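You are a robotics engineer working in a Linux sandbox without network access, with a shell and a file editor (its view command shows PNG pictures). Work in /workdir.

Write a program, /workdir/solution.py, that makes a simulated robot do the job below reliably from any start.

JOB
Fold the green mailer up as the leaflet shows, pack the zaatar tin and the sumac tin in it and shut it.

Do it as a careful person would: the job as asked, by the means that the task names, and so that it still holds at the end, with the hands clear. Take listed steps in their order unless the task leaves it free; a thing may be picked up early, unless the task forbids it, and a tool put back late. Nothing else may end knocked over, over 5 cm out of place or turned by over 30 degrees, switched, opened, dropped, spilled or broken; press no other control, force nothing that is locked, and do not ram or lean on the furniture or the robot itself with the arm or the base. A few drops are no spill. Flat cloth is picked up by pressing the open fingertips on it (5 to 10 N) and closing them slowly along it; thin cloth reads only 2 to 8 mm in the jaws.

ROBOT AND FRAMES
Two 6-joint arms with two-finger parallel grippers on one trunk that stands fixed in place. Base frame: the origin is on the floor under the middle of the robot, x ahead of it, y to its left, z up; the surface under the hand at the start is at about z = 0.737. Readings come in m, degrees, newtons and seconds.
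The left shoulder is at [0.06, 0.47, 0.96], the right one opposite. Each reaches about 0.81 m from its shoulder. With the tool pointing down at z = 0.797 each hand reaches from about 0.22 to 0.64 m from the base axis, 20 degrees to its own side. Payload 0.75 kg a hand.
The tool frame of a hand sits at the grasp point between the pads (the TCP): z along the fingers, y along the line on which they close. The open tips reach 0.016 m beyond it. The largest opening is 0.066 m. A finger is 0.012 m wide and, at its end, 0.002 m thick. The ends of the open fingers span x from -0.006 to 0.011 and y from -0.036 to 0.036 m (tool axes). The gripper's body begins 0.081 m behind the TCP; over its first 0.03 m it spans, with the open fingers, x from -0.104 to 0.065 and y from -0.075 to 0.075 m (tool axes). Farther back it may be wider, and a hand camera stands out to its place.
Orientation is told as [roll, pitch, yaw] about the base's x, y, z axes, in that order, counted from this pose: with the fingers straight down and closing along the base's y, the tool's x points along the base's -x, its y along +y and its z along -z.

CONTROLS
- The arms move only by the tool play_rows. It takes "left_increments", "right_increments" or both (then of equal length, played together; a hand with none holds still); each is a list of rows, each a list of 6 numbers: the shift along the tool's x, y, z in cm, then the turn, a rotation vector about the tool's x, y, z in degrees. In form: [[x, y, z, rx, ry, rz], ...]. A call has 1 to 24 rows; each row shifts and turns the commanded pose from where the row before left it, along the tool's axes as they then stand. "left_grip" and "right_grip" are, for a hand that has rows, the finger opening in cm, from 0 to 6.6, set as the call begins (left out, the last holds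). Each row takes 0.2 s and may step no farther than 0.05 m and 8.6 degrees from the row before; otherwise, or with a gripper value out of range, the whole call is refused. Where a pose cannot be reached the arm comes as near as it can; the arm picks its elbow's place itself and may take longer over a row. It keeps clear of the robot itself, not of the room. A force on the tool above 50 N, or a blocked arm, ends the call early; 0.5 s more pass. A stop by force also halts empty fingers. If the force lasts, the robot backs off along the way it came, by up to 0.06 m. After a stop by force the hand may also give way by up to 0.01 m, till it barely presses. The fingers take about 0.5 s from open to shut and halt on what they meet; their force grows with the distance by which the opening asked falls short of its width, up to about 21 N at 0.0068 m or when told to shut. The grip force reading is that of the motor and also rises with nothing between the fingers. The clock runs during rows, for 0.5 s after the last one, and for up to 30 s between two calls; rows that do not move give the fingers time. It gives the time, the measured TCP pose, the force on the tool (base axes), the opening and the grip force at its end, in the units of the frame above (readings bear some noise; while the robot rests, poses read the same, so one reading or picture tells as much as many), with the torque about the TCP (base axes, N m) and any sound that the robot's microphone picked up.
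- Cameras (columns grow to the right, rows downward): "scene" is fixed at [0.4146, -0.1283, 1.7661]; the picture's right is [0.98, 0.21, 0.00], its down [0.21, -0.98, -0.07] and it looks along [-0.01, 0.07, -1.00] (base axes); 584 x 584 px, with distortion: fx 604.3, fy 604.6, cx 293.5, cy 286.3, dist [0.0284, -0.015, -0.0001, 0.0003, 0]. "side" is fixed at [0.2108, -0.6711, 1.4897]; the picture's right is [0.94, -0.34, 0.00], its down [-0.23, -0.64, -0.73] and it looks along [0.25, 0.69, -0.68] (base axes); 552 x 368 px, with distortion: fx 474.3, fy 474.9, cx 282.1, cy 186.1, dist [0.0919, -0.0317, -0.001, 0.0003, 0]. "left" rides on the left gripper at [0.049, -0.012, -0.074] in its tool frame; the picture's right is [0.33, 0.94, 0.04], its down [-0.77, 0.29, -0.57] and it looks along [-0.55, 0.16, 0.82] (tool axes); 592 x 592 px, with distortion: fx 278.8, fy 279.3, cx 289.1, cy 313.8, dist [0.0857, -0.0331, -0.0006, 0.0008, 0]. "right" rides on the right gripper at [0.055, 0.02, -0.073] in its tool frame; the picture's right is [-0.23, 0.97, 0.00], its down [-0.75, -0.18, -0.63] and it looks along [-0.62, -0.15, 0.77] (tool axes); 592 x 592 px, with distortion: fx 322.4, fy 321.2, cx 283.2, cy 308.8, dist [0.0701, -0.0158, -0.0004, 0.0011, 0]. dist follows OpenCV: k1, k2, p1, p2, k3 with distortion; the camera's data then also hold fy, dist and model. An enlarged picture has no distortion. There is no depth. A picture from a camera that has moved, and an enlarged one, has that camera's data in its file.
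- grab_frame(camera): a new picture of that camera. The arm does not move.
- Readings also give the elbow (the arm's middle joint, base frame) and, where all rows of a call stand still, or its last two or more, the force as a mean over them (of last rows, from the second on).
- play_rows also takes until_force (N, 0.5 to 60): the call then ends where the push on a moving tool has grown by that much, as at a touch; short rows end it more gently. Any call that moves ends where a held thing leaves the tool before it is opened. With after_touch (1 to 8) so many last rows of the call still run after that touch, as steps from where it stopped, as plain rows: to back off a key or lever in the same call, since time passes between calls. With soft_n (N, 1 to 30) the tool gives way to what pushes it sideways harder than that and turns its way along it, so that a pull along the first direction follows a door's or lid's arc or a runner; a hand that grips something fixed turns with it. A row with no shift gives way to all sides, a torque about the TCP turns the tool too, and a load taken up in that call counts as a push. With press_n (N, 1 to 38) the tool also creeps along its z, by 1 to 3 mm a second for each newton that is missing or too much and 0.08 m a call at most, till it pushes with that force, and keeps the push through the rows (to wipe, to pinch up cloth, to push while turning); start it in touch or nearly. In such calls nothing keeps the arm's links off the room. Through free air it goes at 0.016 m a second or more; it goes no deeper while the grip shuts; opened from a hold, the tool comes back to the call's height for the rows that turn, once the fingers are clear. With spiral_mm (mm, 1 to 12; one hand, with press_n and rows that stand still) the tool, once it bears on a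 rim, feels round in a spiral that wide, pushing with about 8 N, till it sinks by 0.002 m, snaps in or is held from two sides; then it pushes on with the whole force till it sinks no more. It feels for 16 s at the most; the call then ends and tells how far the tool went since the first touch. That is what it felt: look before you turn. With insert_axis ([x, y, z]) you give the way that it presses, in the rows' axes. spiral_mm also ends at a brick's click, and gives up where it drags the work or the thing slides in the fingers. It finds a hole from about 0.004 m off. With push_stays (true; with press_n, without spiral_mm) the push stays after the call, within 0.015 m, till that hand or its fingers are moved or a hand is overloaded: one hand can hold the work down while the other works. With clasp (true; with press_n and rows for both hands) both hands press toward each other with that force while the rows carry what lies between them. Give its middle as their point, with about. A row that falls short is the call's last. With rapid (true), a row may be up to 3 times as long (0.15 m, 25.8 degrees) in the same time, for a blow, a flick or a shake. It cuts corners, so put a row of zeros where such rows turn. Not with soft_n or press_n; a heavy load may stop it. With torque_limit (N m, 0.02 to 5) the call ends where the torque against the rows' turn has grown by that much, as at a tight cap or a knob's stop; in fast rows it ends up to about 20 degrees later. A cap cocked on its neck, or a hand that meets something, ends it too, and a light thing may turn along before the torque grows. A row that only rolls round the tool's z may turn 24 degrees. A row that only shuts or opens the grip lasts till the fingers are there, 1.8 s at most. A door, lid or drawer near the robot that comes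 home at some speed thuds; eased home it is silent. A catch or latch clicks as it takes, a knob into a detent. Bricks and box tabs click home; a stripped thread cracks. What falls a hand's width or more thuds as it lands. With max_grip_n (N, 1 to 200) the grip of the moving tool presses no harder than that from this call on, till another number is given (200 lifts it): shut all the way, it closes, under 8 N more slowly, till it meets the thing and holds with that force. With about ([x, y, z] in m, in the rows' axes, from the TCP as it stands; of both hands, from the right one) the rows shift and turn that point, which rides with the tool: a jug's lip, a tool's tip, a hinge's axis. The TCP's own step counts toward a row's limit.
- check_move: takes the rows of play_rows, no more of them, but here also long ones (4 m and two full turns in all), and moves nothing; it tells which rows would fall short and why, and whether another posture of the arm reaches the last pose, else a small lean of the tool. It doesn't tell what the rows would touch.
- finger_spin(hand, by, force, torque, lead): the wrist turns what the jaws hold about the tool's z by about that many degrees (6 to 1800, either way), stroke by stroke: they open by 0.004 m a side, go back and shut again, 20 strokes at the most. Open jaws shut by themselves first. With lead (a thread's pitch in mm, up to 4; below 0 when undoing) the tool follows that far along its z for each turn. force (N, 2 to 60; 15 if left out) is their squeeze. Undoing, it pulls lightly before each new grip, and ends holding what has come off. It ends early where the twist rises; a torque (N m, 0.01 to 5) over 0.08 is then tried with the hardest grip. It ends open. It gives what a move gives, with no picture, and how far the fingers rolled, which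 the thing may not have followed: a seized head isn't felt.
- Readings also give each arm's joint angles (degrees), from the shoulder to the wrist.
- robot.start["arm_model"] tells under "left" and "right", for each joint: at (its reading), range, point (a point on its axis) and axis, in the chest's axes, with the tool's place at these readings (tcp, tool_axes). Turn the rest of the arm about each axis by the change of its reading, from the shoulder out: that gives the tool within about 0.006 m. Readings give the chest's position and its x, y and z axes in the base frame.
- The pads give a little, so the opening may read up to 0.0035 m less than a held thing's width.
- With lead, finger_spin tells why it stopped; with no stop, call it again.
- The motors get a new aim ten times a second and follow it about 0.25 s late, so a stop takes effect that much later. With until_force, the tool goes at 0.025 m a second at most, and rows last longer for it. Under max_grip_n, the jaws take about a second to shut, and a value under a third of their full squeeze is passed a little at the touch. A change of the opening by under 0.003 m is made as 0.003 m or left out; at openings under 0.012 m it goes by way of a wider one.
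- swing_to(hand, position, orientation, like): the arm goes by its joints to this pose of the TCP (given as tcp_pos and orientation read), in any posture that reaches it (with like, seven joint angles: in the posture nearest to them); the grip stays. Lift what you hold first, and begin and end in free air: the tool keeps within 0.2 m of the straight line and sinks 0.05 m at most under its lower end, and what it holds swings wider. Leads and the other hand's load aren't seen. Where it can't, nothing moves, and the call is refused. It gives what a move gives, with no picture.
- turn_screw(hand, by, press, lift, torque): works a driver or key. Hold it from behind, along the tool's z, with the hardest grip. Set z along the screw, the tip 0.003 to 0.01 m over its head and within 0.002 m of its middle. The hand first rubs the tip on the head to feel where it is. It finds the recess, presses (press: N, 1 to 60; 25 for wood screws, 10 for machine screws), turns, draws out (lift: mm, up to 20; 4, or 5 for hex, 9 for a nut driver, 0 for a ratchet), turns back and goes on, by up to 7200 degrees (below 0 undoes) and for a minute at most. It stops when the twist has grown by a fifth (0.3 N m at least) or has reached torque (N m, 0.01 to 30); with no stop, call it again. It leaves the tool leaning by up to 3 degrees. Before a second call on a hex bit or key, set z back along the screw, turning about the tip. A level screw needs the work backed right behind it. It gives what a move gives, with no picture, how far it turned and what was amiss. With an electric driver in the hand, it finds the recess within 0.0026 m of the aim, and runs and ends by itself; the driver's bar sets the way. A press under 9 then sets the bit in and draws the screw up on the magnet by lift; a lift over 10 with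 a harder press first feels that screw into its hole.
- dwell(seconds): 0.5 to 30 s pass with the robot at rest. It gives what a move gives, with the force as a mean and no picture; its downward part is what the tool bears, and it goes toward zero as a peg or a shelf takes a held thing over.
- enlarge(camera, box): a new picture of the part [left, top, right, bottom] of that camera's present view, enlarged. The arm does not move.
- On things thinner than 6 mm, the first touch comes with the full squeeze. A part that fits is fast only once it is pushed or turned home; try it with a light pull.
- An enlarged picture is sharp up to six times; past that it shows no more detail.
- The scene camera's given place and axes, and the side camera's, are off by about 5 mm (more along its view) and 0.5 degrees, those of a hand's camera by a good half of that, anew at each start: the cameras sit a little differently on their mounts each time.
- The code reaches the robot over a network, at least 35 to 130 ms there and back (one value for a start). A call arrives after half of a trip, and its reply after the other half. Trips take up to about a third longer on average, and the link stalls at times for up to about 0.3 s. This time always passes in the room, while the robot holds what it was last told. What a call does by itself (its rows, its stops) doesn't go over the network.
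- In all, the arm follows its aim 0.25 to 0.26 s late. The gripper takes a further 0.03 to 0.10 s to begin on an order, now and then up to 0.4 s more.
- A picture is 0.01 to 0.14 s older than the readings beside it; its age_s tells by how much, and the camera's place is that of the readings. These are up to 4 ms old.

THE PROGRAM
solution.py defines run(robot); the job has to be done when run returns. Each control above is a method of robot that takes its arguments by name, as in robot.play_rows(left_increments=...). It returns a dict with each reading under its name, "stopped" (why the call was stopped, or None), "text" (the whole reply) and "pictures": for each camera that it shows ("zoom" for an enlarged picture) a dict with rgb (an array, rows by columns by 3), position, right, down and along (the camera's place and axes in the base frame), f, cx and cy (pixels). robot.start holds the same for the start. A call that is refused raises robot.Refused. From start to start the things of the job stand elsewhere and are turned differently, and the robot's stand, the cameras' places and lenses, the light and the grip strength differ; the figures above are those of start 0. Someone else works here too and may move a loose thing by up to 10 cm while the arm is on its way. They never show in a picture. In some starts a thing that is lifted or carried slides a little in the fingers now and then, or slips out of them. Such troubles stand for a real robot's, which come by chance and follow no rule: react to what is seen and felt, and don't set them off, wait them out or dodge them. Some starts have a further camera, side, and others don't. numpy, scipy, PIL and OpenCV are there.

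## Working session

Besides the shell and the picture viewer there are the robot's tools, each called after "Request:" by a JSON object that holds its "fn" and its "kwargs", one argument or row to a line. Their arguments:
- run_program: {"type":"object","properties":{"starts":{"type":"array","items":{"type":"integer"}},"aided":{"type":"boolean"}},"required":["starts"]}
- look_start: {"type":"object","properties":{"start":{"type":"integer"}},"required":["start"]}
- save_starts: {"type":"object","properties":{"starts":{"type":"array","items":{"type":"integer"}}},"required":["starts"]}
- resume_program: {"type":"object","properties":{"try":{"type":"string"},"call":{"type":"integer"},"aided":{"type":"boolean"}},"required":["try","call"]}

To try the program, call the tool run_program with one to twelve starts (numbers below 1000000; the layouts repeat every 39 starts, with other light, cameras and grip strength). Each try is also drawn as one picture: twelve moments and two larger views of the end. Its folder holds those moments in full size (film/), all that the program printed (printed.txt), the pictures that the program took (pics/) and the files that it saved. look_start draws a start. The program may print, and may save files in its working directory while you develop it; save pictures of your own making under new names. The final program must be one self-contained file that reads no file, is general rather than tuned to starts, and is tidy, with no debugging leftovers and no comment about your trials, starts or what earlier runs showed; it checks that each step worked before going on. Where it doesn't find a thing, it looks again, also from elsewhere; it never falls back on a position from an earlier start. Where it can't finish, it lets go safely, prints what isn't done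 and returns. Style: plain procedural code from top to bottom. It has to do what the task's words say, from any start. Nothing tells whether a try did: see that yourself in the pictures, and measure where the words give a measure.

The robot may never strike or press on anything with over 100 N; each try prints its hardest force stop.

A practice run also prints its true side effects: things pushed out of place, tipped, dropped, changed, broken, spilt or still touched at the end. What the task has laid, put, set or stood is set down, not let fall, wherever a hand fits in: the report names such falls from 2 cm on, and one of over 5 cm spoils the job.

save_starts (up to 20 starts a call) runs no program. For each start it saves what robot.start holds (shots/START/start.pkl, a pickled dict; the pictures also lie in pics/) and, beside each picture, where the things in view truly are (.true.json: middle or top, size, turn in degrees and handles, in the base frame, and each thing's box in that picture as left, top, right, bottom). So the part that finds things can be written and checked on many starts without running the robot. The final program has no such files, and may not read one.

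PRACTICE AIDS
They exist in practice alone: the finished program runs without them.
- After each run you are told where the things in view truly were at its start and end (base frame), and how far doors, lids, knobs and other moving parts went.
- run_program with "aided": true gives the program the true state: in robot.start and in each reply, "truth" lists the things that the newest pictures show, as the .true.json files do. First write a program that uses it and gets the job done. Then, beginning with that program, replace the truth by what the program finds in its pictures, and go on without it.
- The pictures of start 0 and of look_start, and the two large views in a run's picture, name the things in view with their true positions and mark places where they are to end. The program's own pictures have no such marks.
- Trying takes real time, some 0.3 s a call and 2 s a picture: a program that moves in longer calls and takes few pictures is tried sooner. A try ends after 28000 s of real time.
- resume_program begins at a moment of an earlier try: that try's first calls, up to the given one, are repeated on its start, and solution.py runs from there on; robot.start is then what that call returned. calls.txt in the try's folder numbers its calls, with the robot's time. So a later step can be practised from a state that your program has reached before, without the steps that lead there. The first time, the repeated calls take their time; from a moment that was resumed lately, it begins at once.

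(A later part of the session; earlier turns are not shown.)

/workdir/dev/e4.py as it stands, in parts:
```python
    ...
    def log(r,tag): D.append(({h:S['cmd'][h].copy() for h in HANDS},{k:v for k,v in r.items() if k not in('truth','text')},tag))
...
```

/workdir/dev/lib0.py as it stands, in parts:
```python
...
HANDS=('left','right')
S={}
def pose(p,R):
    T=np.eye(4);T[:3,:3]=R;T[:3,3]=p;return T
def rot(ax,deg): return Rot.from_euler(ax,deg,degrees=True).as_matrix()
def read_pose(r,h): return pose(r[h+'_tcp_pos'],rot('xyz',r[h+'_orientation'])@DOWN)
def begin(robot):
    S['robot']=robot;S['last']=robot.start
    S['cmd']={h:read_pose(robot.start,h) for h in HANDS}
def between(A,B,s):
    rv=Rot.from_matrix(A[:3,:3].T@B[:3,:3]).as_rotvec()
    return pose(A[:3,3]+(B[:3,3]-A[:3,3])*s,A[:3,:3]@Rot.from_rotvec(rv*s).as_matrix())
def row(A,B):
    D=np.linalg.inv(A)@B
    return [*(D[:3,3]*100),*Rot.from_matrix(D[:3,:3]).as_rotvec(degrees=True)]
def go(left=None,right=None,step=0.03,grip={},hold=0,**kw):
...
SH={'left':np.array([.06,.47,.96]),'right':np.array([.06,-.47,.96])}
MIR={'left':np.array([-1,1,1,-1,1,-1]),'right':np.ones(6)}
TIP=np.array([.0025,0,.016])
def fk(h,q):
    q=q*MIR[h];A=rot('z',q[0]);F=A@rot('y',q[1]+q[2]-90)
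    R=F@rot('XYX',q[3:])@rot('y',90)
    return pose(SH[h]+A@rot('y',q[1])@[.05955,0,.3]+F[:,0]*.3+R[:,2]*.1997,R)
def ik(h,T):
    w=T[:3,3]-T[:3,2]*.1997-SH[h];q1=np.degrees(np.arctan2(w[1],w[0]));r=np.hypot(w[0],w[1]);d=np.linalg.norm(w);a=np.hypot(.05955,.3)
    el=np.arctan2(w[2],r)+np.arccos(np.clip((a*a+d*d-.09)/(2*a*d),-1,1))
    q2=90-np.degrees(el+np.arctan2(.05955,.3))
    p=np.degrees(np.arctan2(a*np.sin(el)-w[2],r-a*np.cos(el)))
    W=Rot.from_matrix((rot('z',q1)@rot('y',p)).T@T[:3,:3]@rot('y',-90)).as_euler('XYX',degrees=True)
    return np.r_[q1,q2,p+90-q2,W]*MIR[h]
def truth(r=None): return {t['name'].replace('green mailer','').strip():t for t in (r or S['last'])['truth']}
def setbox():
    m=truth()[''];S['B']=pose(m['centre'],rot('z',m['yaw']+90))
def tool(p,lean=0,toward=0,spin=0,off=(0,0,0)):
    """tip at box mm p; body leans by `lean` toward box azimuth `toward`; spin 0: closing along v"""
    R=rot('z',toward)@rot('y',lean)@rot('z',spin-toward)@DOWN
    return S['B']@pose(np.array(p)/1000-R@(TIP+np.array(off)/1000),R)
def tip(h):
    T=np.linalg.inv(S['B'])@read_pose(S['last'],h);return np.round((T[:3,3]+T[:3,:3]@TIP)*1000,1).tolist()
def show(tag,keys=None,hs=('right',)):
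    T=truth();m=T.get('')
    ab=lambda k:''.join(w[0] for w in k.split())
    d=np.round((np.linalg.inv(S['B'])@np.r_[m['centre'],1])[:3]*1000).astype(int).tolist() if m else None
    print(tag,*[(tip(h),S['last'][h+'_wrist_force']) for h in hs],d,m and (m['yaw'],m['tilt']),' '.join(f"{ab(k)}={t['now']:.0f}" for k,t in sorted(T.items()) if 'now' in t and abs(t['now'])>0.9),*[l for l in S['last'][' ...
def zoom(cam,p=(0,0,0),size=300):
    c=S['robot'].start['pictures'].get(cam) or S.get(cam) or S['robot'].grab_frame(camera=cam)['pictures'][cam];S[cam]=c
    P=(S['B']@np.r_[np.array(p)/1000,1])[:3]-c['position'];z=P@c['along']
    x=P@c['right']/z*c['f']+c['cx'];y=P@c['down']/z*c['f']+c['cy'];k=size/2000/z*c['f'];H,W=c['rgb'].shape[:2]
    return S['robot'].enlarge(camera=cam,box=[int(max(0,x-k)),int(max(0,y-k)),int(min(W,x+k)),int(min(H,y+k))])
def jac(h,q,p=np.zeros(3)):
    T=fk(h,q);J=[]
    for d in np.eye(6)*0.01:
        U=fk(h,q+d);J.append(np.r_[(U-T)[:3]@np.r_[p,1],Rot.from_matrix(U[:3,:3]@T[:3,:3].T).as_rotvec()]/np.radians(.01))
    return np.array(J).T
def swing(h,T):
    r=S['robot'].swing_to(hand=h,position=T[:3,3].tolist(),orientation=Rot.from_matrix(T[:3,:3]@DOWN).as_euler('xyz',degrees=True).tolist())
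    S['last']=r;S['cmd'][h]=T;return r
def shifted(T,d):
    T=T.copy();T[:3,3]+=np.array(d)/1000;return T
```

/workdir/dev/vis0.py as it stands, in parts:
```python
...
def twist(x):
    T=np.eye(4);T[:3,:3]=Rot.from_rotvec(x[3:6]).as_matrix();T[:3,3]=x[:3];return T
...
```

View /workdir/tmp/m.png

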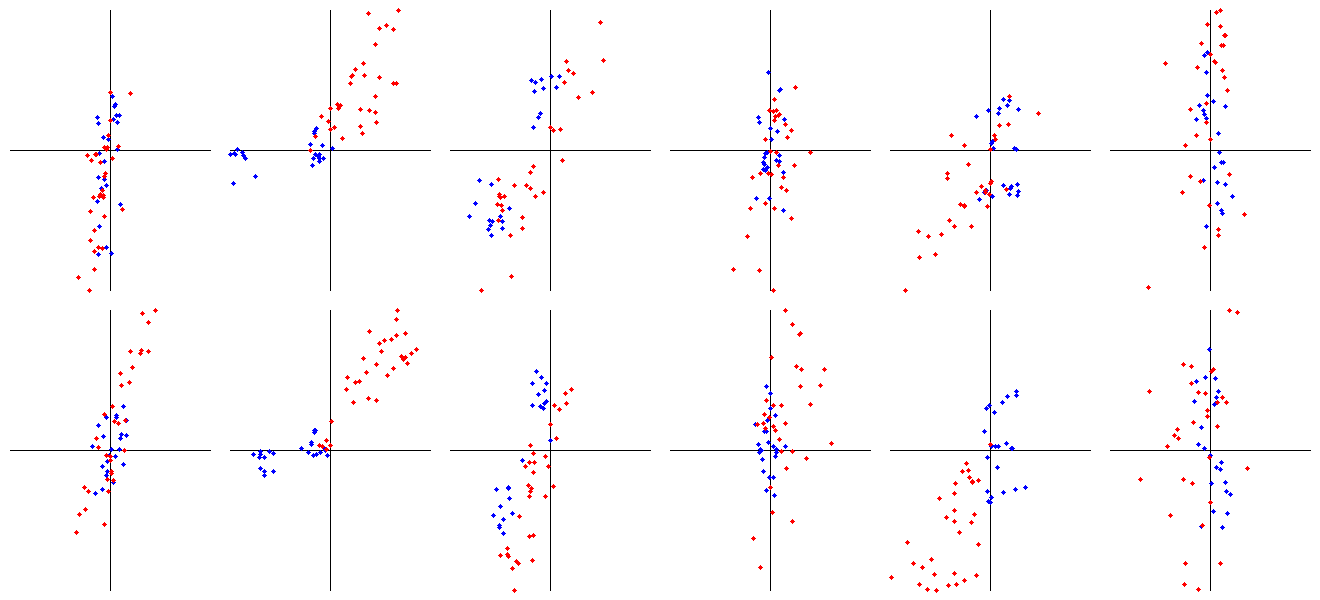

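```bash
cd /workdir; cat >> dev/lib0.py <<'E'
def frames(h,q):
    m=MIR[h];q=q*m;A=rot('z',q[0]);F=A@rot('y',q[1]+q[2]-90);G=F@rot('x',q[3]);d=(G@rot('y',q[4]))[:,0]
    e=SH[h]+A@rot('y',q[1])@[.05955,0,.3];w=e+F[:,0]*.3
    return np.array([A[:,2],A[:,1],A[:,1],F[:,0],G[:,1],d])*m[:,None],np.array([SH[h],SH[h],e,w,w,w])
def torques(h,q,p,F):
    ax,pt=frames(h,q);return (np.cross(p-pt,F)*ax).sum(1)
def weight(h,q):
    ax,pt=frames(h,q);up=np.array([0,0,9.8])
    return torques(h,q,pt[1]*.3+pt[2]*.7,up*.8)*[0,1,0,0,0,0]+torques(h,q,pt[2]*.5+pt[3]*.5,up*.75)*[0,1,1,0,0,0]+torques(h,q,pt[3]+ax[5]*.1,up*.75)
E
cat > tmp/j.py <<'E'
import sys,pickle;sys.path[:0]=['dev']
from lib0 import *
from vis0 import twist,least_squares
np.set_printoptions(suppress=True,precision=3,linewidth=200)
D=pickle.load(open(f'runs/008_start32/log.pkl','rb'))
for h in HANDS:
    DD=[d for d in D if d[2]=='down'][1 if h=='left' else 4:]
    C=np.array([ik(h,c[h]) for c,r,t in DD]);Q=np.array([ik(h,read_pose(r,h)) for c,r,t in DD]);E=C-Q
    tau=np.array([-torques(h,q,read_pose(r,h)[:3]@np.r_[TIP,1],r[h+'_wrist_force']) for q,(c,r,t) in zip(Q,DD)])
    i=np.arange(len(E));print(h,'dE',np.polyfit(i,E,1)[0],'dtau',np.polyfit(i,tau,1)[0],'dq',np.polyfit(i,Q,1)[0])
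sets=[]
for f,free in(('007_start32',1),('007_start27',1),('008_start32',0)):
    D=[d for d in pickle.load(open(f'runs/{f}/log.pkl','rb')) if len(d)==2 or d[2]=='free']
    for h in HANDS:
        Q=np.array([ik(h,read_pose(d[1],h)) for d in D]);C=np.array([ik(h,d[0][h]) for d in D]);T0=D[0][0][h]
        dC=np.array([[ik(h,T0@twist(e*1e-4)@np.linalg.inv(T0)@d[0][h]) for d in D] for e in np.eye(6)]);dC=(dC-C)*10*free
        sets.append((Q,C,dC,np.array([weight(h,q) for q in Q]),np.array([jac(h,q) for q in Q])))
def res(x):
    R=[]
    for k,(Q,C,dC,G,Js) in enumerate(sets):
        C=C+np.tensordot(x[18+6*k:24+6*k],dC,1);mid=G*x[:6];hb=x[6:12]+abs(G)*x[12:18]
        P=np.clip(Q[:-1],(C-mid-hb)[1:],(C-mid+hb)[1:])
        R.append(np.einsum('nij,nj->ni',Js[1:],np.radians(P-Q[1:]))*[1000,1000,1000,200,200,200])
    return R
r=least_squares(lambda x:np.r_[np.vstack(res(x)).ravel(),x[:18]*2,x[18:]*.01],np.r_[0,.2,.3,0,.3,0,[.1]*6,0,.1,.1,0,0,0,np.zeros(36)],loss='soft_l1')
print(r.x[:18].reshape(3,6));print([a.std(0).round(1) for a in res(r.x)]);print(sets[4][3][0],sets[5][3][0])
E
python3 tmp/j.py
```

```text
left dE [ 0.018  0.233 -0.011  0.007 -0.186  0.023] dtau [ 0.077  1.364  0.015  0.001 -0.284  0.001] dq [-0.018  0.026 -0.004  0.118 -0.048 -0.166]
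right dE [ 0.056  0.329 -0.037 -0.014 -0.234  0.04 ] dtau [-0.017  1.929 -0.065 -0.019 -0.483 -0.   ] dq [-0.056  0.016  0.03   0.209 -0.092 -0.256]
[[ 0.     0.165  0.177  0.041 -0.445 -0.   ]
 [ 0.147  0.182  0.398  0.083  0.278  0.111]
 [-0.     0.091 -0.007  0.123 -0.457 -0.   ]]
[array([0.8, 0.7, 0.9, 0.5, 0.6, 0.5]), array([0.7, 0.6, 0.8, 0.5, 0.6, 0.5]), array([1.1, 1. , 1.3, 0.6, 0.6, 0.5]), array([0.9, 0.7, 0.9, 0.4, 0.7, 0.5]), array([0.9, 0.7, 0.6, 0.2, 0.2, 0.2]), array([0.7, 0.7, 0.7, 0.1, 0.3, 0.2])]
[ 0.    -7.02  -2.542 -0.08   0.2    0.   ] [ 0.    -5.048 -2.372  0.061 -0.071 -0.   ]
```

```bash
cd /workdir
cat >> dev/lib0.py <<'E'
STIFF=np.array([1.5,5.9,5.5,.3,1.7,.25])
LOG=[]
def lag(h,q,s):
    G=weight(h,q)
    return G*[0,.15,.25,0,0,0]+[0,0,0,0,.2,0]+s*(np.array([.14,.18,.42,.1,.2,.11])+abs(G)*[0,.085,0,0,0,0])
def mv(left=None,right=None,step=0.02,grip={},hold=1,force={},**kw):
    W={h:(w if isinstance(w,list) else [w]) for h,w in (('left',left),('right',right)) if w is not None}
    n=len(next(iter(W.values())));S.setdefault('aim',{});S.setdefault('dir',{});S.setdefault('F',{})
    P={h:[S['aim'].get(h,read_pose(S['last'],h))] for h in W}
    for i in range(n):
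        k=1
        for h in W:
            d=np.array(row(P[h][-1],W[h][i]))
            k=max(k,int(np.ceil(np.linalg.norm(d[:3])/100/step)),int(np.ceil(np.linalg.norm(d[3:])/min(7,step*400))))
        for h in W:
            A=P[h][-1];P[h]+=[between(A,W[h][i],(j+1)/k) for j in range(k)]
    C={}
    for h in W:
        Q=[ik(h,read_pose(S['last'],h))]+[ik(h,T) for T in P[h][1:]];s=S['dir'].get(h,np.zeros(6));C[h]=[]
        F=S['B'][:3,:3]@force.get(h,np.zeros(3));F0=S['F'].get(h,np.zeros(3))
        for i in range(1,len(Q)):
            q=Q[i];T=P[h][i]
            assert np.abs(fk(h,q)-T).max()<1e-4 and q[1]<69.5 and abs(q[[3,5]]).max()<174 and q[4]<125,(h,q)
            d=q-Q[i-1];s=np.where(abs(d)>.03,np.sign(d),s)
            Fi=F0+(F-F0)*min(1,i/min(2,len(Q)-1))
            C[h].append(fk(h,q+lag(h,q,s)+torques(h,q,T[:3]@np.r_[TIP,1],Fi)/STIFF))
        S['dir'][h]=s;S['aim'][h]=P[h][-1];S['F'][h]=F
    prev=S['last']
    r=go(**C,step=0.049,grip=grip,hold=hold,**kw)
    if r['stopped']:
        for h in W: S['aim'].pop(h);S['F'].pop(h)
    return r
def herepos(h): return np.array(tip(h))
def save():
    import pickle
    pickle.dump({k:v for k,v in S.items() if k not in('robot',)},open('state.pkl','wb'))
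def load(robot,run):
    import pickle
    S.update(pickle.load(open(f'/workdir/runs/{run}/state.pkl','rb')));S['robot']=robot
E
cat > dev/e3.py <<'E'
def run(robot):
    begin(robot);setbox()
    L=lambda w:tool((0,20,w),15,115,0)
    R=lambda v,w,l=40:tool((0,v,w),l,-90,0)
    swing('left',L(100));swing('right',R(-215,100))
    mv(left=L(10),right=R(-215,10),grip={'left':0,'right':0});show('near',hs=HANDS)
    mv(left=L(2),right=R(-215,0),step=0.004);show('down',hs=HANDS)
    mv(left=L(2),force={'left':(0,0,-15)});show('press',hs=HANDS)
    robot.grab_frame(camera='right')
    for v in(-212,-209,-207,-205):
        mv(right=R(v,1.5),step=0.002);show(v)
    robot.grab_frame(camera='right')
    for a in(2,5,8,12,20,30):
        r=111-a*0.5
        mv(right=R(-93-r*np.cos(np.radians(a)),r*np.sin(np.radians(a))),step=0.004);show(a)
    robot.grab_frame(camera='right');zoom('scene',(0,-100,0),400);save()
E
cat dev/lib0.py dev/e3.py > solution.py
```

```text
(no output)
```

Request:
{"fn": "run_program", "kwargs": {
  "starts": [32],
  "aided": true
}}

```text
start 32: the program crashed; ended at 0 s after 1 calls; force stops 0; side effects: none; picture: runs/009_start32/film.png
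truly, at the start (base frame, m): green mailer middle [0.32, -0.071, 0.746], turned -88.0 degrees; zaatar tin middle [0.363, 0.271, 0.769], turned -41.0 degrees; green mailer inside top [0.324, -0.071, 0.747], turned -88.0 degrees; sumac tin middle [0.301, 0.223, 0.769], turned 101.0 degrees; narrow beech board middle [0.34, 0.245, 0.749], turned -74.0 degrees; green mailer left inner wall middle [0.314, 0.111, 0.746], turned to 0.0 degrees (shut 90.0, open 0.0); green mailer left wall top middle [0.315, 0.081, 0.746], turned to 0.0 degrees (shut 90.0, open 0.0); green mailer left back ear middle [0.402, 0.048, 0.746], turned to 0.0 degrees (shut 90.0, open 0.0); green mailer left outer wall middle [0.316, 0.05, 0.746], turned to -0.0 degrees (shut 90.0, open 0.0); green mailer front wall middle [0.234, -0.074, 0.746], turned to 0.0 degrees (shut 90.0, open 0.0); green mailer left lid wing middle [0.49, 0.037, 0.746], turned to 0.0 degrees (shut 90.0, open 0.0); green mailer left front ear middle [0.231, 0.042, 0.746], turned to -0.0 degrees (shut 90.0, open 0.0); green mailer back wall middle [0.407, -0.068, 0.746], turned to -0.0 degrees (shut 90.0, open 0.0); green mailer right front ear middle [0.239, -0.19, 0.746], turned to -0.0 degrees (shut 90.0, open 0.0); green mailer right outer wall middle [0.324, -0.192, 0.746], turned to -0.0 degrees (shut 90.0, open 0.0); green mailer right wall top middle [0.325, -0.223, 0.746], turned to 0.0 degrees (shut 90.0, open 0.0)
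truly, at the end (base frame, m): green mailer middle [0.32, -0.071, 0.746], turned -88.0 degrees; zaatar tin middle [0.363, 0.271, 0.769], turned -41.0 degrees; green mailer inside top [0.324, -0.071, 0.747], turned -88.0 degrees; sumac tin middle [0.301, 0.223, 0.769], turned 101.0 degrees; narrow beech board middle [0.34, 0.245, 0.749], turned -74.0 degrees; green mailer left inner wall middle [0.314, 0.111, 0.746], turned to 0.0 degrees (shut 90.0, open 0.0); green mailer left wall top middle [0.315, 0.081, 0.746], turned to 0.0 degrees (shut 90.0, open 0.0); green mailer left back ear middle [0.402, 0.048, 0.746], turned to 0.0 degrees (shut 90.0, open 0.0); green mailer left outer wall middle [0.316, 0.05, 0.746], turned to -0.0 degrees (shut 90.0, open 0.0); green mailer front wall middle [0.234, -0.074, 0.746], turned to 0.0 degrees (shut 90.0, open 0.0); green mailer left lid wing middle [0.49, 0.037, 0.746], turned to 0.0 degrees (shut 90.0, open 0.0); green mailer left front ear middle [0.231, 0.042, 0.746], turned to -0.0 degrees (shut 90.0, open 0.0); green mailer back wall middle [0.407, -0.068, 0.746], turned to -0.0 degrees (shut 90.0, open 0.0); green mailer right front ear middle [0.239, -0.19, 0.746], turned to -0.0 degrees (shut 90.0, open 0.0); green mailer right outer wall middle [0.324, -0.192, 0.746], turned to -0.0 degrees (shut 90.0, open 0.0); green mailer right wall top middle [0.325, -0.223, 0.746], turned to 0.0 degrees (shut 90.0, open 0.0)
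truly, parts that move: green mailer left inner wall turns from 90 (shut) to 0 (open) degrees: 0 at the start, 0 to 0 on the way, 0 at the end; green mailer left wall top turns from 90 (shut) to 0 (open) degrees: 0 at the start, 0 to 0 on the way, 0 at the end; green mailer left back ear turns from 90 (shut) to 0 (open) degrees: 0 at the start, 0 to 0 on the way, 0 at the end; green mailer left outer wall turns from 90 (shut) to 0 (open) degrees: -0 at the start, -0 to -0 on the way, -0 at the end; green mailer front wall turns from 90 (shut) to 0 (open) degrees: 0 at the start, 0 to 0 on the way, 0 at the end; green mailer left lid wing turns from 90 (shut) to 0 (open) degrees: 0 at the start, 0 to 0 on the way, 0 at the end; green mailer left front ear turns from 90 (shut) to 0 (open) degrees: -0 at the start, -0 to -0 on the way, -0 at the end; green mailer back wall turns from 90 (shut) to 0 (open) degrees: -0 at the start, -0 to -0 on the way, -0 at the end
Traceback (most recent call last):
  File "solution.py", line 142, in run
    swing('left',L(100));swing('right',R(-215,100))
    ~~~~~^^^^^^^^^^^^^^^
  File "solution.py", line 86, in swing
    r=S['robot'].swing_to(hand=h,position=T[:3,3].tolist(),orientation=Rot.from_matrix(T[:3,:3]@DOWN).as_euler('xyz',degrees=True).tolist())
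Refused: it found no way there; nothing moved
```

```bash
cd /workdir; sed -i "s/swing('left',L(100));swing('right',R(-215,100))/swing('right',R(-215,100));swing('left',L(100))/" dev/e3.py; cat dev/lib0.py dev/e3.py > solution.py
```

```text
(no output)
```

Request:
{"fn": "run_program", "kwargs": {
  "starts": [32],
  "aided": true
}}

```text
start 32: the program ran to its end; ended at 22 s after 19 calls; force stops 0; side effects: parcel is still touched; picture: runs/010_start32/film.png
truly, at the start (base frame, m): green mailer middle [0.32, -0.071, 0.746], turned -88.0 degrees; zaatar tin middle [0.363, 0.271, 0.769], turned -41.0 degrees; green mailer inside top [0.324, -0.071, 0.747], turned -88.0 degrees; sumac tin middle [0.301, 0.223, 0.769], turned 101.0 degrees; narrow beech board middle [0.34, 0.245, 0.749], turned -74.0 degrees; green mailer left inner wall middle [0.314, 0.111, 0.746], turned to 0.0 degrees (shut 90.0, open 0.0); green mailer left wall top middle [0.315, 0.081, 0.746], turned to 0.0 degrees (shut 90.0, open 0.0); green mailer left back ear middle [0.402, 0.048, 0.746], turned to 0.0 degrees (shut 90.0, open 0.0); green mailer left outer wall middle [0.316, 0.05, 0.746], turned to -0.0 degrees (shut 90.0, open 0.0); green mailer front wall middle [0.234, -0.074, 0.746], turned to 0.0 degrees (shut 90.0, open 0.0); green mailer left lid wing middle [0.49, 0.037, 0.746], turned to 0.0 degrees (shut 90.0, open 0.0); green mailer left front ear middle [0.231, 0.042, 0.746], turned to -0.0 degrees (shut 90.0, open 0.0); green mailer back wall middle [0.407, -0.068, 0.746], turned to -0.0 degrees (shut 90.0, open 0.0); green mailer right front ear middle [0.239, -0.19, 0.746], turned to -0.0 degrees (shut 90.0, open 0.0); green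 mailer right outer wall middle [0.324, -0.192, 0.746], turned to -0.0 degrees (shut 90.0, open 0.0); green mailer right wall top middle [0.325, -0.223, 0.746], turned to 0.0 degrees (shut 90.0, open 0.0)
truly, at the end (base frame, m): green mailer middle [0.321, -0.072, 0.746], turned -88.0 degrees; zaatar tin middle [0.363, 0.271, 0.769], turned -41.0 degrees; green mailer inside top [0.325, -0.072, 0.747], turned -88.0 degrees; sumac tin middle [0.301, 0.223, 0.769], turned 101.0 degrees; green mailer right inner wall middle [0.326, -0.254, 0.746], turned to 0.0 degrees (shut 90.0, open 0.0); green mailer right wall top middle [0.325, -0.224, 0.746], turned to -0.0 degrees (shut 90.0, open 0.0); green mailer right outer wall middle [0.324, -0.193, 0.746], turned to 0.0 degrees (shut 90.0, open 0.0); green mailer back wall middle [0.407, -0.069, 0.746], turned to 0.0 degrees (shut 90.0, open 0.0); green mailer left outer wall middle [0.317, 0.049, 0.746], turned to 0.0 degrees (shut 90.0, open 0.0); green mailer front wall middle [0.234, -0.075, 0.746], turned to 0.0 degrees (shut 90.0, open 0.0); green mailer left back ear middle [0.402, 0.047, 0.746], turned to 0.0 degrees (shut 90.0, open 0.0); green mailer right back ear middle [0.409, -0.185, 0.746], turned to 0.0 degrees (shut 90.0, open 0.0); green mailer left wall top middle [0.316, 0.08, 0.746], turned to -0.0 degrees (shut 90.0, open 0.0); green mailer left front ear middle [0.232, 0.041, 0.746], turned to 0.0 degrees (shut 90.0, open 0.0); green mailer right front ear middle [0.239, -0.191, 0.746], turned to 0.0 degrees (shut 90.0, open 0.0); green mailer left inner wall middle [0.315, 0.11, 0.746], turned to -0.0 degrees (shut 90.0, open 0.0)
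truly, parts that move: green mailer left inner wall turns from 90 (shut) to 0 (open) degrees: 0 at the start, 0 to 0 on the way, -0 at the end; green mailer left wall top turns from 90 (shut) to 0 (open) degrees: 0 at the start, 0 to 0 on the way, -0 at the end; green mailer left back ear turns from 90 (shut) to 0 (open) degrees: 0 at the start, 0 to 0 on the way, 0 at the end; green mailer left outer wall turns from 90 (shut) to 0 (open) degrees: -0 at the start, -0 to -0 on the way, 0 at the end; green mailer front wall turns from 90 (shut) to 0 (open) degrees: 0 at the start, 0 to 0 on the way, 0 at the end; green mailer left lid wing turns from 90 (shut) to 0 (open) degrees: 0 at the start, 0 to 0 on the way, 0 at the end; green mailer left front ear turns from 90 (shut) to 0 (open) degrees: -0 at the start, -0 to -0 on the way, 0 at the end; green mailer back wall turns from 90 (shut) to 0 (open) degrees: -0 at the start, -0 to -0 on the way, 0 at the end
near ([0.2, 22.2, 10.5], [0.5, -0.8, 2.3]) ([1.8, -214.3, 9.2], [-4.1, -1.4, 2.4]) [0, 0, 0] (-88.0, 0) 
down ([1.2, 21.3, 3.7], [-3.6, 7.2, 3.3]) ([1.0, -214.4, 0.7], [-5.4, -2.5, 9.8]) [0, 0, 0] (-88.0, 0) 
press ([1.2, 20.5, 3.4], [-3.9, 7.2, 16.3]) ([1.1, -214.5, 0.6], [-4.8, -1.2, 9.0]) [1, -1, 0] (-88.0, 0) 
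-212 ([-0.6, -212.8, 1.4], [4.3, 0.4, -5.9]) [1, -1, 0] (-88.0, 0) 
-209 ([2.2, -209.5, 2.3], [-0.9, -0.3, -2.9]) [1, -1, 0] (-88.0, 0) 
-207 ([2.4, -209.2, 2.1], [3.4, -1.8, 3.2]) [1, -1, 0] (-88.0, 0) 
-205 ([3.4, -209.0, 0.6], [-2.9, -4.6, 2.0]) [1, -1, 0] (-88.0, 0) 
2 ([1.8, -206.3, 3.6], [3.3, -0.8, -5.5]) [1, -1, 0] (-88.0, 0) 
5 ([0.1, -201.8, 9.1], [2.6, 0.5, -6.0]) [1, -1, 0] (-88.0, 0) 
8 ([0.2, -199.5, 14.7], [3.6, 0.2, -6.7]) [1, -1, 0] (-88.0, 0) 
12 ([-0.3, -196.1, 21.4], [5.4, 0.9, -6.5]) [1, -1, 0] (-88.0, 0) 
20 ([1.7, -187.5, 34.7], [-0.7, 0.4, -5.4]) [1, -1, 0] (-88.0, 0) 
30 ([1.9, -175.9, 48.3], [0.0, 0.4, -4.4]) [1, -1, 0] (-88.0, 0)
```

```bash
cd /workdir; cat > dev/e3.py <<'E'
def run(robot):
    begin(robot);setbox()
    L=lambda w:tool((0,20,w),15,115,0)
    swing('right',tool((0,-215,100),10,-90,0));swing('left',L(100))
    mv(left=L(10),grip={'left':0})
    mv(left=L(2),step=0.004)
    mv(left=L(2),force={'left':(0,0,-20)})
    for lean,push in((10,4),(10,10),(30,5),(55,5)):
        R=lambda v,w:tool((0,v,w),lean,-90,0,off=(0,-25,0))
        print('lean',lean,push)
        mv(right=[R(-213,30),R(-213,10)],grip={'right':5})
        mv(right=R(-212,-0.5),step=0.003);show('down')
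        mv(right=R(-208,0.5),step=0.001,force={'right':(0,push,0)});show('push')
        robot.grab_frame(camera='right')
        for w in(3,6,12):
            mv(right=R(-208,w),step=0.001,force={'right':(0,push,0)});show(w)
        robot.grab_frame(camera='right')
        mv(right=R(-225,16));show('off')
E
cat dev/lib0.py dev/e3.py > solution.py
```

```text
(no output)
```

Request:
{"fn": "run_program", "kwargs": {
  "starts": [32],
  "aided": true
}}

```text
start 32: the program ran to its end; ended at 55 s after 41 calls; force stops 0; side effects: parcel is still touched; picture: runs/011_start32/film.png
truly, at the start (base frame, m): green mailer middle [0.32, -0.071, 0.746], turned -88.0 degrees; zaatar tin middle [0.363, 0.271, 0.769], turned -41.0 degrees; green mailer inside top [0.324, -0.071, 0.747], turned -88.0 degrees; sumac tin middle [0.301, 0.223, 0.769], turned 101.0 degrees; narrow beech board middle [0.34, 0.245, 0.749], turned -74.0 degrees; green mailer left inner wall middle [0.314, 0.111, 0.746], turned to 0.0 degrees (shut 90.0, open 0.0); green mailer left wall top middle [0.315, 0.081, 0.746], turned to 0.0 degrees (shut 90.0, open 0.0); green mailer left back ear middle [0.402, 0.048, 0.746], turned to 0.0 degrees (shut 90.0, open 0.0); green mailer left outer wall middle [0.316, 0.05, 0.746], turned to -0.0 degrees (shut 90.0, open 0.0); green mailer front wall middle [0.234, -0.074, 0.746], turned to 0.0 degrees (shut 90.0, open 0.0); green mailer left lid wing middle [0.49, 0.037, 0.746], turned to 0.0 degrees (shut 90.0, open 0.0); green mailer left front ear middle [0.231, 0.042, 0.746], turned to -0.0 degrees (shut 90.0, open 0.0); green mailer back wall middle [0.407, -0.068, 0.746], turned to -0.0 degrees (shut 90.0, open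 0.0); green mailer right front ear middle [0.239, -0.19, 0.746], turned to -0.0 degrees (shut 90.0, open 0.0); green mailer right outer wall middle [0.324, -0.192, 0.746], turned to -0.0 degrees (shut 90.0, open 0.0); green mailer right wall top middle [0.325, -0.223, 0.746], turned to 0.0 degrees (shut 90.0, open 0.0)
truly, at the end (base frame, m): green mailer middle [0.32, -0.064, 0.746], turned -88.0 degrees; zaatar tin middle [0.363, 0.271, 0.769], turned -41.0 degrees; green mailer inside top [0.324, -0.064, 0.747], turned -88.0 degrees; sumac tin middle [0.301, 0.223, 0.769], turned 101.0 degrees; green mailer right inner wall middle [0.326, -0.246, 0.747], turned to 0.9 degrees (shut 90.0, open 0.0); green mailer back wall middle [0.406, -0.062, 0.746], turned to -0.0 degrees (shut 90.0, open 0.0); green mailer right wall top middle [0.325, -0.216, 0.746], turned to 0.7 degrees (shut 90.0, open 0.0); green mailer front wall middle [0.233, -0.067, 0.746], turned to 0.0 degrees (shut 90.0, open 0.0); green mailer left outer wall middle [0.316, 0.057, 0.746], turned to 0.1 degrees (shut 90.0, open 0.0); green mailer right outer wall middle [0.324, -0.185, 0.746], turned to -0.0 degrees (shut 90.0, open 0.0); green mailer left back ear middle [0.401, 0.054, 0.746], turned to 0.0 degrees (shut 90.0, open 0.0); green mailer left wall top middle [0.315, 0.087, 0.746], turned to -0.0 degrees (shut 90.0, open 0.0); green mailer left front ear middle [0.231, 0.049, 0.746], turned to 0.0 degrees (shut 90.0, open 0.0); green mailer right back ear middle [0.409, -0.177, 0.746], turned to 0.0 degrees (shut 90.0, open 0.0); green mailer right front ear middle [0.238, -0.183, 0.746], turned to 0.0 degrees (shut 90.0, open 0.0); green mailer left inner wall middle [0.314, 0.118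, 0.746], turned to -0.0 degrees (shut 90.0, open 0.0)
truly, parts that move: green mailer left inner wall turns from 90 (shut) to 0 (open) degrees: 0 at the start, 0 to 0 on the way, -0 at the end; green mailer left wall top turns from 90 (shut) to 0 (open) degrees: 0 at the start, 0 to 0 on the way, -0 at the end; green mailer left back ear turns from 90 (shut) to 0 (open) degrees: 0 at the start, 0 to 0 on the way, 0 at the end; green mailer left outer wall turns from 90 (shut) to 0 (open) degrees: -0 at the start, -0 to 0.1 on the way, 0.1 at the end; green mailer front wall turns from 90 (shut) to 0 (open) degrees: 0 at the start, 0 to 0 on the way, 0 at the end; green mailer left lid wing turns from 90 (shut) to 0 (open) degrees: 0 at the start, 0 to 0 on the way, 0 at the end; green mailer left front ear turns from 90 (shut) to 0 (open) degrees: -0 at the start, -0 to -0 on the way, 0 at the end; green mailer back wall turns from 90 (shut) to 0 (open) degrees: -0 at the start, -0 to -0 on the way, -0 at the end
lean 10 4
down ([0.5, -187.1, 4.4], [-3.7, -3.1, 2.6]) [-1, 2, 0] (-88.0, 0) 
push ([1.6, -182.7, 6.7], [-1.3, -6.9, -3.7]) [-1, 3, 0] (-88.0, 0) 
3 ([0.3, -182.8, 6.5], [5.5, -1.2, -5.1]) [-1, 3, 0] (-88.0, 0) 
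6 ([0.1, -182.8, 10.0], [5.2, -0.8, -5.6]) [-1, 3, 0] (-88.0, 0) row=2 rwt=1
12 ([-0.4, -174.8, 18.6], [-0.6, 0.0, -4.8]) [-1, 3, 0] (-88.0, 0) rwt=1
off ([-0.5, -199.7, 21.5], [4.2, 3.8, -4.1]) [-1, 3, 0] (-88.0, 0) rwt=1
lean 10 10
down ([-1.4, -188.0, 2.9], [-0.6, -1.1, 4.4]) [-1, 3, 0] (-88.0, 0) rwt=1
push ([1.7, -178.3, 6.4], [-1.2, -9.5, -5.0]) [0, 6, 0] (-88.0, 0) row=2 rwt=1
3 ([0.2, -178.1, 7.9], [4.6, -5.2, -5.5]) [0, 7, 0] (-88.0, 0) row=2 rwt=1
6 ([-0.2, -177.9, 11.1], [3.2, -5.3, -5.0]) [0, 7, 0] (-88.0, 0) riw=2 row=3 rwt=2
12 ([-0.8, -177.3, 18.4], [3.0, -4.9, -5.6]) [0, 7, 0] (-88.0, 0) riw=4 row=5 rwt=4
off ([0.8, -199.1, 22.1], [5.0, 2.1, -5.0]) [0, 7, 0] (-88.0, 0) 
lean 30 5
down ([2.5, -189.7, 14.2], [-2.8, -2.5, 3.5]) [0, 7, 0] (-88.0, 0) 
push ([1.5, -179.7, 15.4], [-3.3, -2.6, 2.7]) [0, 7, 0] (-88.0, 0) 
3 ([0.2, -179.7, 18.2], [4.9, 1.6, -5.2]) [0, 7, 0] (-88.0, 0) 
6 ([0.1, -179.7, 21.3], [3.6, 2.1, -4.6]) [0, 7, 0] (-88.0, 0) 
12 ([0.1, -179.4, 26.9], [4.8, 2.0, -5.1]) [0, 7, 0] (-88.0, 0) 
off ([0.4, -201.9, 30.3], [5.2, 2.4, -5.3]) [0, 7, 0] (-88.0, 0) 
lean 55 5
down ([1.8, -196.6, 22.7], [-4.6, -2.6, 7.1]) [0, 7, 0] (-88.0, 0) 
push ([-0.8, -188.4, 23.3], [3.5, -0.6, -4.4]) [0, 7, 0] (-88.0, 0) 
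3 ([-1.4, -188.5, 25.4], [2.0, -0.5, -5.8]) [0, 7, 0] (-88.0, 0) 
6 ([-1.2, -188.8, 28.9], [2.2, 1.8, -6.9]) [0, 7, 0] (-88.0, 0) 
12 ([-2.0, -188.4, 33.5], [3.3, 0.9, -7.3]) [0, 7, 0] (-88.0, 0) 
off ([0.1, -210.9, 36.5], [3.5, 0.5, -6.2]) [0, 7, 0] (-88.0, 0)
```

```bash
cd /workdir
cat > dev/e3.py <<'E'
def run(robot):
    begin(robot);setbox()
    L=lambda w:tool((0,50,w),25,115,0)
    swing('right',tool((0,-215,100),10,-90,0));swing('left',L(100))
    mv(left=L(10),grip={'left':0})
    mv(left=L(3),step=0.004)
    mv(left=L(3),force={'left':(0,0,-25)})
    R=lambda v,w,lean=20:tool((0,v,w),lean,-90,0,off=(0,-25,0))
    mv(right=[R(-216,30),R(-216,10)],grip={'right':5})
    mv(right=R(-215,-1),step=0.003);show('down')
    mv(right=R(-208,-0.5),step=0.001,force={'right':(0,8,0)});show('push')
    c=lambda a:np.cos(np.radians(a));s=lambda a:np.sin(np.radians(a))
    for a in(5,10,15,20,25,30,35,40,50):
        r=75-a*.15
        mv(right=R(-133-r*c(a),r*s(a)),step=0.002,force={'right':(0,8*c(a),-8*s(a))});show(a)
    robot.grab_frame(camera='right')
    mv(right=R(-215,80),hold=5);show('off')
    zoom('scene',(0,-100,0),400)
    Z=lambda v,w:tool((0,v,w),30,-90,0)
    for A in(45,70,90,110,130):
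        mv(right=[Z(-230,60),Z(-230,10),Z(-170,10)],grip={'right':0})
        mv(right=[Z(-93-42*c(a)-3*s(a),42*s(a)-3*c(a)) for a in np.linspace(20,A,8)],step=0.01,hold=3);show(('at',A))
        mv(right=[Z(-93-42*c(a)-3*s(a),42*s(a)-3*c(a)) for a in np.linspace(A,30,5)]+[Z(-200,15)],step=0.02,hold=3);show('off')
    S['last']=robot.dwell(seconds=20);show('later')
    zoom('scene',(0,-100,0),400);save()
E
cat dev/lib0.py dev/e3.py > solution.py
```

```text
(no output)
```

Request:
{"fn": "run_program", "kwargs": {
  "starts": [32],
  "aided": true
}}

```text
start 32: the program ran to its end; ended at 99 s after 37 calls; force stops 1, the hardest at 52 N; side effects: the hand isn't clear of parcel; picture: runs/012_start32/film.png
truly, at the start (base frame, m): green mailer middle [0.32, -0.071, 0.746], turned -88.0 degrees; zaatar tin middle [0.363, 0.271, 0.769], turned -41.0 degrees; green mailer inside top [0.324, -0.071, 0.747], turned -88.0 degrees; sumac tin middle [0.301, 0.223, 0.769], turned 101.0 degrees; narrow beech board middle [0.34, 0.245, 0.749], turned -74.0 degrees; green mailer left inner wall middle [0.314, 0.111, 0.746], turned to 0.0 degrees (shut 90.0, open 0.0); green mailer left wall top middle [0.315, 0.081, 0.746], turned to 0.0 degrees (shut 90.0, open 0.0); green mailer left back ear middle [0.402, 0.048, 0.746], turned to 0.0 degrees (shut 90.0, open 0.0); green mailer left outer wall middle [0.316, 0.05, 0.746], turned to -0.0 degrees (shut 90.0, open 0.0); green mailer front wall middle [0.234, -0.074, 0.746], turned to 0.0 degrees (shut 90.0, open 0.0); green mailer left lid wing middle [0.49, 0.037, 0.746], turned to 0.0 degrees (shut 90.0, open 0.0); green mailer left front ear middle [0.231, 0.042, 0.746], turned to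 -0.0 degrees (shut 90.0, open 0.0); green mailer back wall middle [0.407, -0.068, 0.746], turned to -0.0 degrees (shut 90.0, open 0.0); green mailer right front ear middle [0.239, -0.19, 0.746], turned to -0.0 degrees (shut 90.0, open 0.0); green mailer right outer wall middle [0.324, -0.192, 0.746], turned to -0.0 degrees (shut 90.0, open 0.0); green mailer right wall top middle [0.325, -0.223, 0.746], turned to 0.0 degrees (shut 90.0, open 0.0)
truly, at the end (base frame, m): green mailer middle [0.317, 0.013, 0.746], turned -86.0 degrees; zaatar tin middle [0.373, 0.302, 0.769], turned -53.0 degrees; green mailer inside top [0.321, 0.013, 0.747], turned -86.0 degrees; sumac tin middle [0.302, 0.268, 0.769], turned 90.0 degrees; green mailer back wall middle [0.403, 0.018, 0.746], turned to -0.0 degrees (shut 90.0, open 0.0); green mailer front wall middle [0.231, 0.008, 0.746], turned to 0.1 degrees (shut 90.0, open 0.0); green mailer right inner wall middle [0.328, -0.166, 0.758], turned to 22.0 degrees (shut 90.0, open 0.0); green mailer right outer wall middle [0.324, -0.108, 0.746], turned to -0.0 degrees (shut 90.0, open 0.0); green mailer right back ear middle [0.409, -0.098, 0.746], turned to 0.1 degrees (shut 90.0, open 0.0); green mailer left outer wall middle [0.309, 0.134, 0.746], turned to 0.6 degrees (shut 90.0, open 0.0); green mailer right wall top middle [0.326, -0.139, 0.746], turned to 4.3 degrees (shut 90.0, open 0.0); green mailer left back ear middle [0.395, 0.134, 0.746], turned to 0.6 degrees (shut 90.0, open 0.0); green mailer right front ear middle [0.239, -0.108, 0.746], turned to 0.0 degrees (shut 90.0, open 0.0); green mailer lid middle [0.488, 0.023, 0.746], turned to 0.0 degrees (shut 90.0, open 0.0); green mailer left front ear middle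 [0.225, 0.123, 0.746], turned to 0.7 degrees (shut 90.0, open 0.0); green mailer left wall top middle [0.307, 0.164, 0.746], turned to 0.0 degrees (shut 90.0, open 0.0)
truly, parts that move: green mailer left inner wall turns from 90 (shut) to 0 (open) degrees: 0 at the start, 0 to 0 on the way, -0 at the end; green mailer left wall top turns from 90 (shut) to 0 (open) degrees: 0 at the start, 0 to 0 on the way, 0 at the end; green mailer left back ear turns from 90 (shut) to 0 (open) degrees: 0 at the start, 0 to 0.6 on the way, 0.6 at the end; green mailer left outer wall turns from 90 (shut) to 0 (open) degrees: -0 at the start, -0 to 0.7 on the way, 0.6 at the end; green mailer front wall turns from 90 (shut) to 0 (open) degrees: 0 at the start, 0 to 0.1 on the way, 0.1 at the end; green mailer left lid wing turns from 90 (shut) to 0 (open) degrees: 0 at the start, 0 to 0 on the way, 0 at the end; green mailer left front ear turns from 90 (shut) to 0 (open) degrees: -0 at the start, -0 to 0.7 on the way, 0.7 at the end; green mailer back wall turns from 90 (shut) to 0 (open) degrees: -0 at the start, -0 to -0 on the way, -0 at the end
down ([0.7, -191.3, 8.4], [-2.8, -1.6, 3.2]) [1, -1, 0] (-88.0, 0) 
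push ([1.9, -183.5, 8.8], [-3.1, -11.1, 2.9]) [1, 1, 0] (-88.0, 0) 
5 ([0.9, -183.2, 13.8], [3.1, -8.1, -4.3]) [1, 1, 0] (-88.0, 0) riw=1 row=2 rwt=1
10 ([2.3, -181.8, 21.3], [-0.4, -9.7, -3.8]) [1, 2, 0] (-88.0, 0) riw=5 row=1 rwt=5
15 ([2.8, -179.2, 28.1], [1.4, -9.6, -1.9]) [1, 2, 0] (-87.0, 0) riw=10 rwt=10
20 ([2.5, -177.0, 34.0], [-0.4, -9.6, -3.3]) [1, 2, 0] (-87.0, 0) riw=14 rwt=14
25 ([2.9, -174.5, 38.2], [-0.6, -10.1, -2.9]) [1, 2, 0] (-87.0, 0) riw=17 rwt=15
30 ([2.6, -169.7, 45.0], [-0.4, -8.6, -1.2]) [1, 2, 0] (-87.0, 0) riw=26 rwt=16
35 ([2.6, -165.2, 50.1], [-0.9, -6.2, -0.5]) [1, 2, 0] (-87.0, 0) riw=33 rwt=16
40 ([2.5, -159.7, 54.4], [0.0, -5.8, -1.0]) [1, 2, 0] (-87.0, 0) riw=41 rwt=16
50 ([-2.4, -145.3, 59.8], [-0.5, 0.3, -4.9]) [1, 2, 0] (-88.0, 0) riw=21 rwt=2
off ([0.5, -190.9, 88.2], [5.5, 3.1, -3.4]) [1, 2, 0] (-88.0, 0) riw=21 rwt=2
STOPPED stopped in row 5 (left hand): the force on the tool passed its limit at 52 N (the readings are from after the stop); the commanded pose is now the measured one
('at', 45) ([34.7, -186.8, 10.9], [3.0, 1.8, -2.2]) [16, 20, 0] (-82.0, 0) riw=22 rwt=2
off ([2.0, -199.0, 20.0], [2.7, 2.4, -5.2]) [1, 74, 0] (-86.0, 0) riw=22 row=1 rwt=5
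('at', 70) ([4.1, -110.2, 42.2], [-0.6, 0.0, -5.1]) [1, 84, 1] (-86.0, 1) riw=30 row=6 rwt=8
off ([1.7, -199.1, 17.7], [3.9, 2.6, -4.6]) [0, 84, 0] (-86.0, 0) riw=22 rwt=4
('at', 90) ([4.3, -94.7, 46.3], [-3.1, -3.4, 3.6]) [0, 84, 0] (-86.0, 0) riw=22 rwt=4
off ([4.0, -198.4, 20.2], [5.0, 2.6, -5.6]) [0, 84, 0] (-86.0, 0) riw=22 rwt=4
('at', 110) ([3.5, -78.6, 44.7], [-3.1, -3.2, 2.1]) [0, 84, 0] (-86.0, 0) riw=22 rwt=4
off ([1.5, -198.3, 18.2], [4.1, 1.5, -6.2]) [0, 84, 0] (-86.0, 0) riw=22 rwt=4
('at', 130) ([3.7, -66.2, 38.7], [-2.4, -2.5, 2.1]) [0, 84, 0] (-86.0, 0) riw=22 rwt=4
off ([1.0, -198.0, 17.8], [3.2, 1.7, -5.3]) [0, 84, 0] (-86.0, 0) riw=22 rwt=4
later ([1.0, -198.0, 17.8], [2.8, 1.4, -5.7]) [0, 84, 0] (-86.0, 0) riw=22 rwt=4
```

```bash
cd /workdir
cat >> dev/lib0.py <<'E'
# name: parent, hinge origin in the parent's frame, heading
PAN={'front':(None,(-59,0),180),'back':(None,(59,0),0),'lid':('back',(55,0),0),'tuck':('lid',(115,0),0)}
for n,g in(('L',1),('R',-1)):
    PAN.update({'outer'+n:(None,(0,93.2*g),90*g),'top'+n:('outer'+n,(55.1,0),0),'inner'+n:('top'+n,(6.9,0),0),
      'fear'+n:('front',(0,-90*g),-90*g),'bear'+n:('back',(0,90*g),90*g),'wing'+n:('lid',(0,82.2*g),90*g)})
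TN={'front':'front wall','back':'back wall','lid':'lid','tuck':'tuck flap'}
for n,g in(('L','left'),('R','right')):
    TN.update({'outer'+n:g+' outer wall','top'+n:g+' wall top','inner'+n:g+' inner wall','fear'+n:g+' front ear','bear'+n:g+' back ear','wing'+n:g+' lid wing'})
def hinge(name,ang):
    par,o,hd=PAN[name];H=pose(np.r_[o,0]/1000,rot('z',hd))
    return H if par is None else panel(par,ang)@H
def panel(name,ang): return hinge(name,ang)@pose([0,0,0],rot('y',-ang.get(name,0)))
def cs(a): return np.cos(np.radians(a))
def sn(a): return np.sin(np.radians(a))
def pad(name,th,r,y,n,al,be,flip,gap,ang=None,tw=0):
    """outer finger's pad tip at panel coords (r,y,n) with the panel at th; body direction al about the hinge, side lean be; flip +1: small camera toward +Y"""
    H=S['B']@hinge(name,S.setdefault('ang',{}) if ang is None else ang)
    z=-np.array([cs(al)*cs(be),sn(be),sn(al)*cs(be)]);m=np.array([-sn(al),0,cs(al)])
    sg=flip*np.sign(np.cross(m,z)[1]);R=np.c_[np.cross(m*sg,z),m*sg,z]@rot('z',tw)
    p=rot('y',-th)@np.array([r,y,n])/1000
    return H@pose(p-R@(TIP+[0,-sg*gap/2000,0]),R)
def show(tag,keys=None,hs=('right',)):
    T=truth();m=T.get('');A=S.setdefault('ang',{});ch=[]
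    for k,v in TN.items():
        if v in T:
            if abs(T[v]['now']-A.get(k,0))>0.9: ch.append(f"{k}={T[v]['now']:.0f}");A[k]=T[v]['now']
    d=np.round((np.linalg.inv(S['B'])@np.r_[m['centre'],1])[:3]*1000).astype(int).tolist()
    print(tag,*[np.round(S['last'][h+'_wrist_force']).astype(int).tolist() for h in hs],d,int(m['yaw']),m['tilt'],*ch,*[l for l in S['last']['text'].split('\n') if not l.startswith(('left','right','chest','t:'))])
E
cat > dev/e5.py <<'E'
def run(robot):
    begin(robot);setbox()
    L=lambda w:tool((15,55,w),25,90,-90)
    F=lambda th,r,n,al,y=-40*-1:pad('front',th,r,y,n,al,12,-1,30)
    swing('right',shifted(F(0,62,0,85),(30,-30,100)));swing('left',L(100))
    mv(left=L(10),right=F(0,62,10,85),grip={'left':6,'right':3})
    mv(left=L(3),right=F(0,61,-.5,85),step=0.003)
    mv(left=L(3),force={'left':(0,0,-25)});show('held',hs=HANDS)
    mv(right=F(0,55,0,85),step=0.001,force={'right':(8,0,0)});show('push')
    robot.grab_frame(camera='right')
    for a in(10,20,30,45,60):
        mv(right=F(a,55,0,85+a*.3),step=0.002,force={'right':(8*cs(a)+2*sn(a),0,-8*sn(a)+2*cs(a))});show(a)
    mv(right=F(60,70,0,100),hold=3);show('off')
    for A in(75,90,105,120,130):
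        a0=S['ang'].get('front',0)
        if a0<25: break
        al=lambda a:max(75,a-20)
        G=lambda a,n=-1.5:F(a,55,n,al(a))@pose([0,0,0.009],np.eye(3)) if a<al(a) else F(a,46,n,al(a))
        mv(right=[shifted(G(a0),(-8,0,20)),shifted(G(a0),(-8,0,0))],step=.008)
        mv(right=[G(a) for a in np.linspace(a0,A,8)],step=0.005,hold=3);show(('at',A))
        mv(right=[G(a) for a in np.linspace(A,A-45,4)],step=0.01,hold=3);show('off')
    S['last']=robot.dwell(seconds=20);show('later')
    robot.grab_frame(camera='left');save()
E
cat dev/lib0.py dev/e5.py > solution.py
```

```text
(no output)
```

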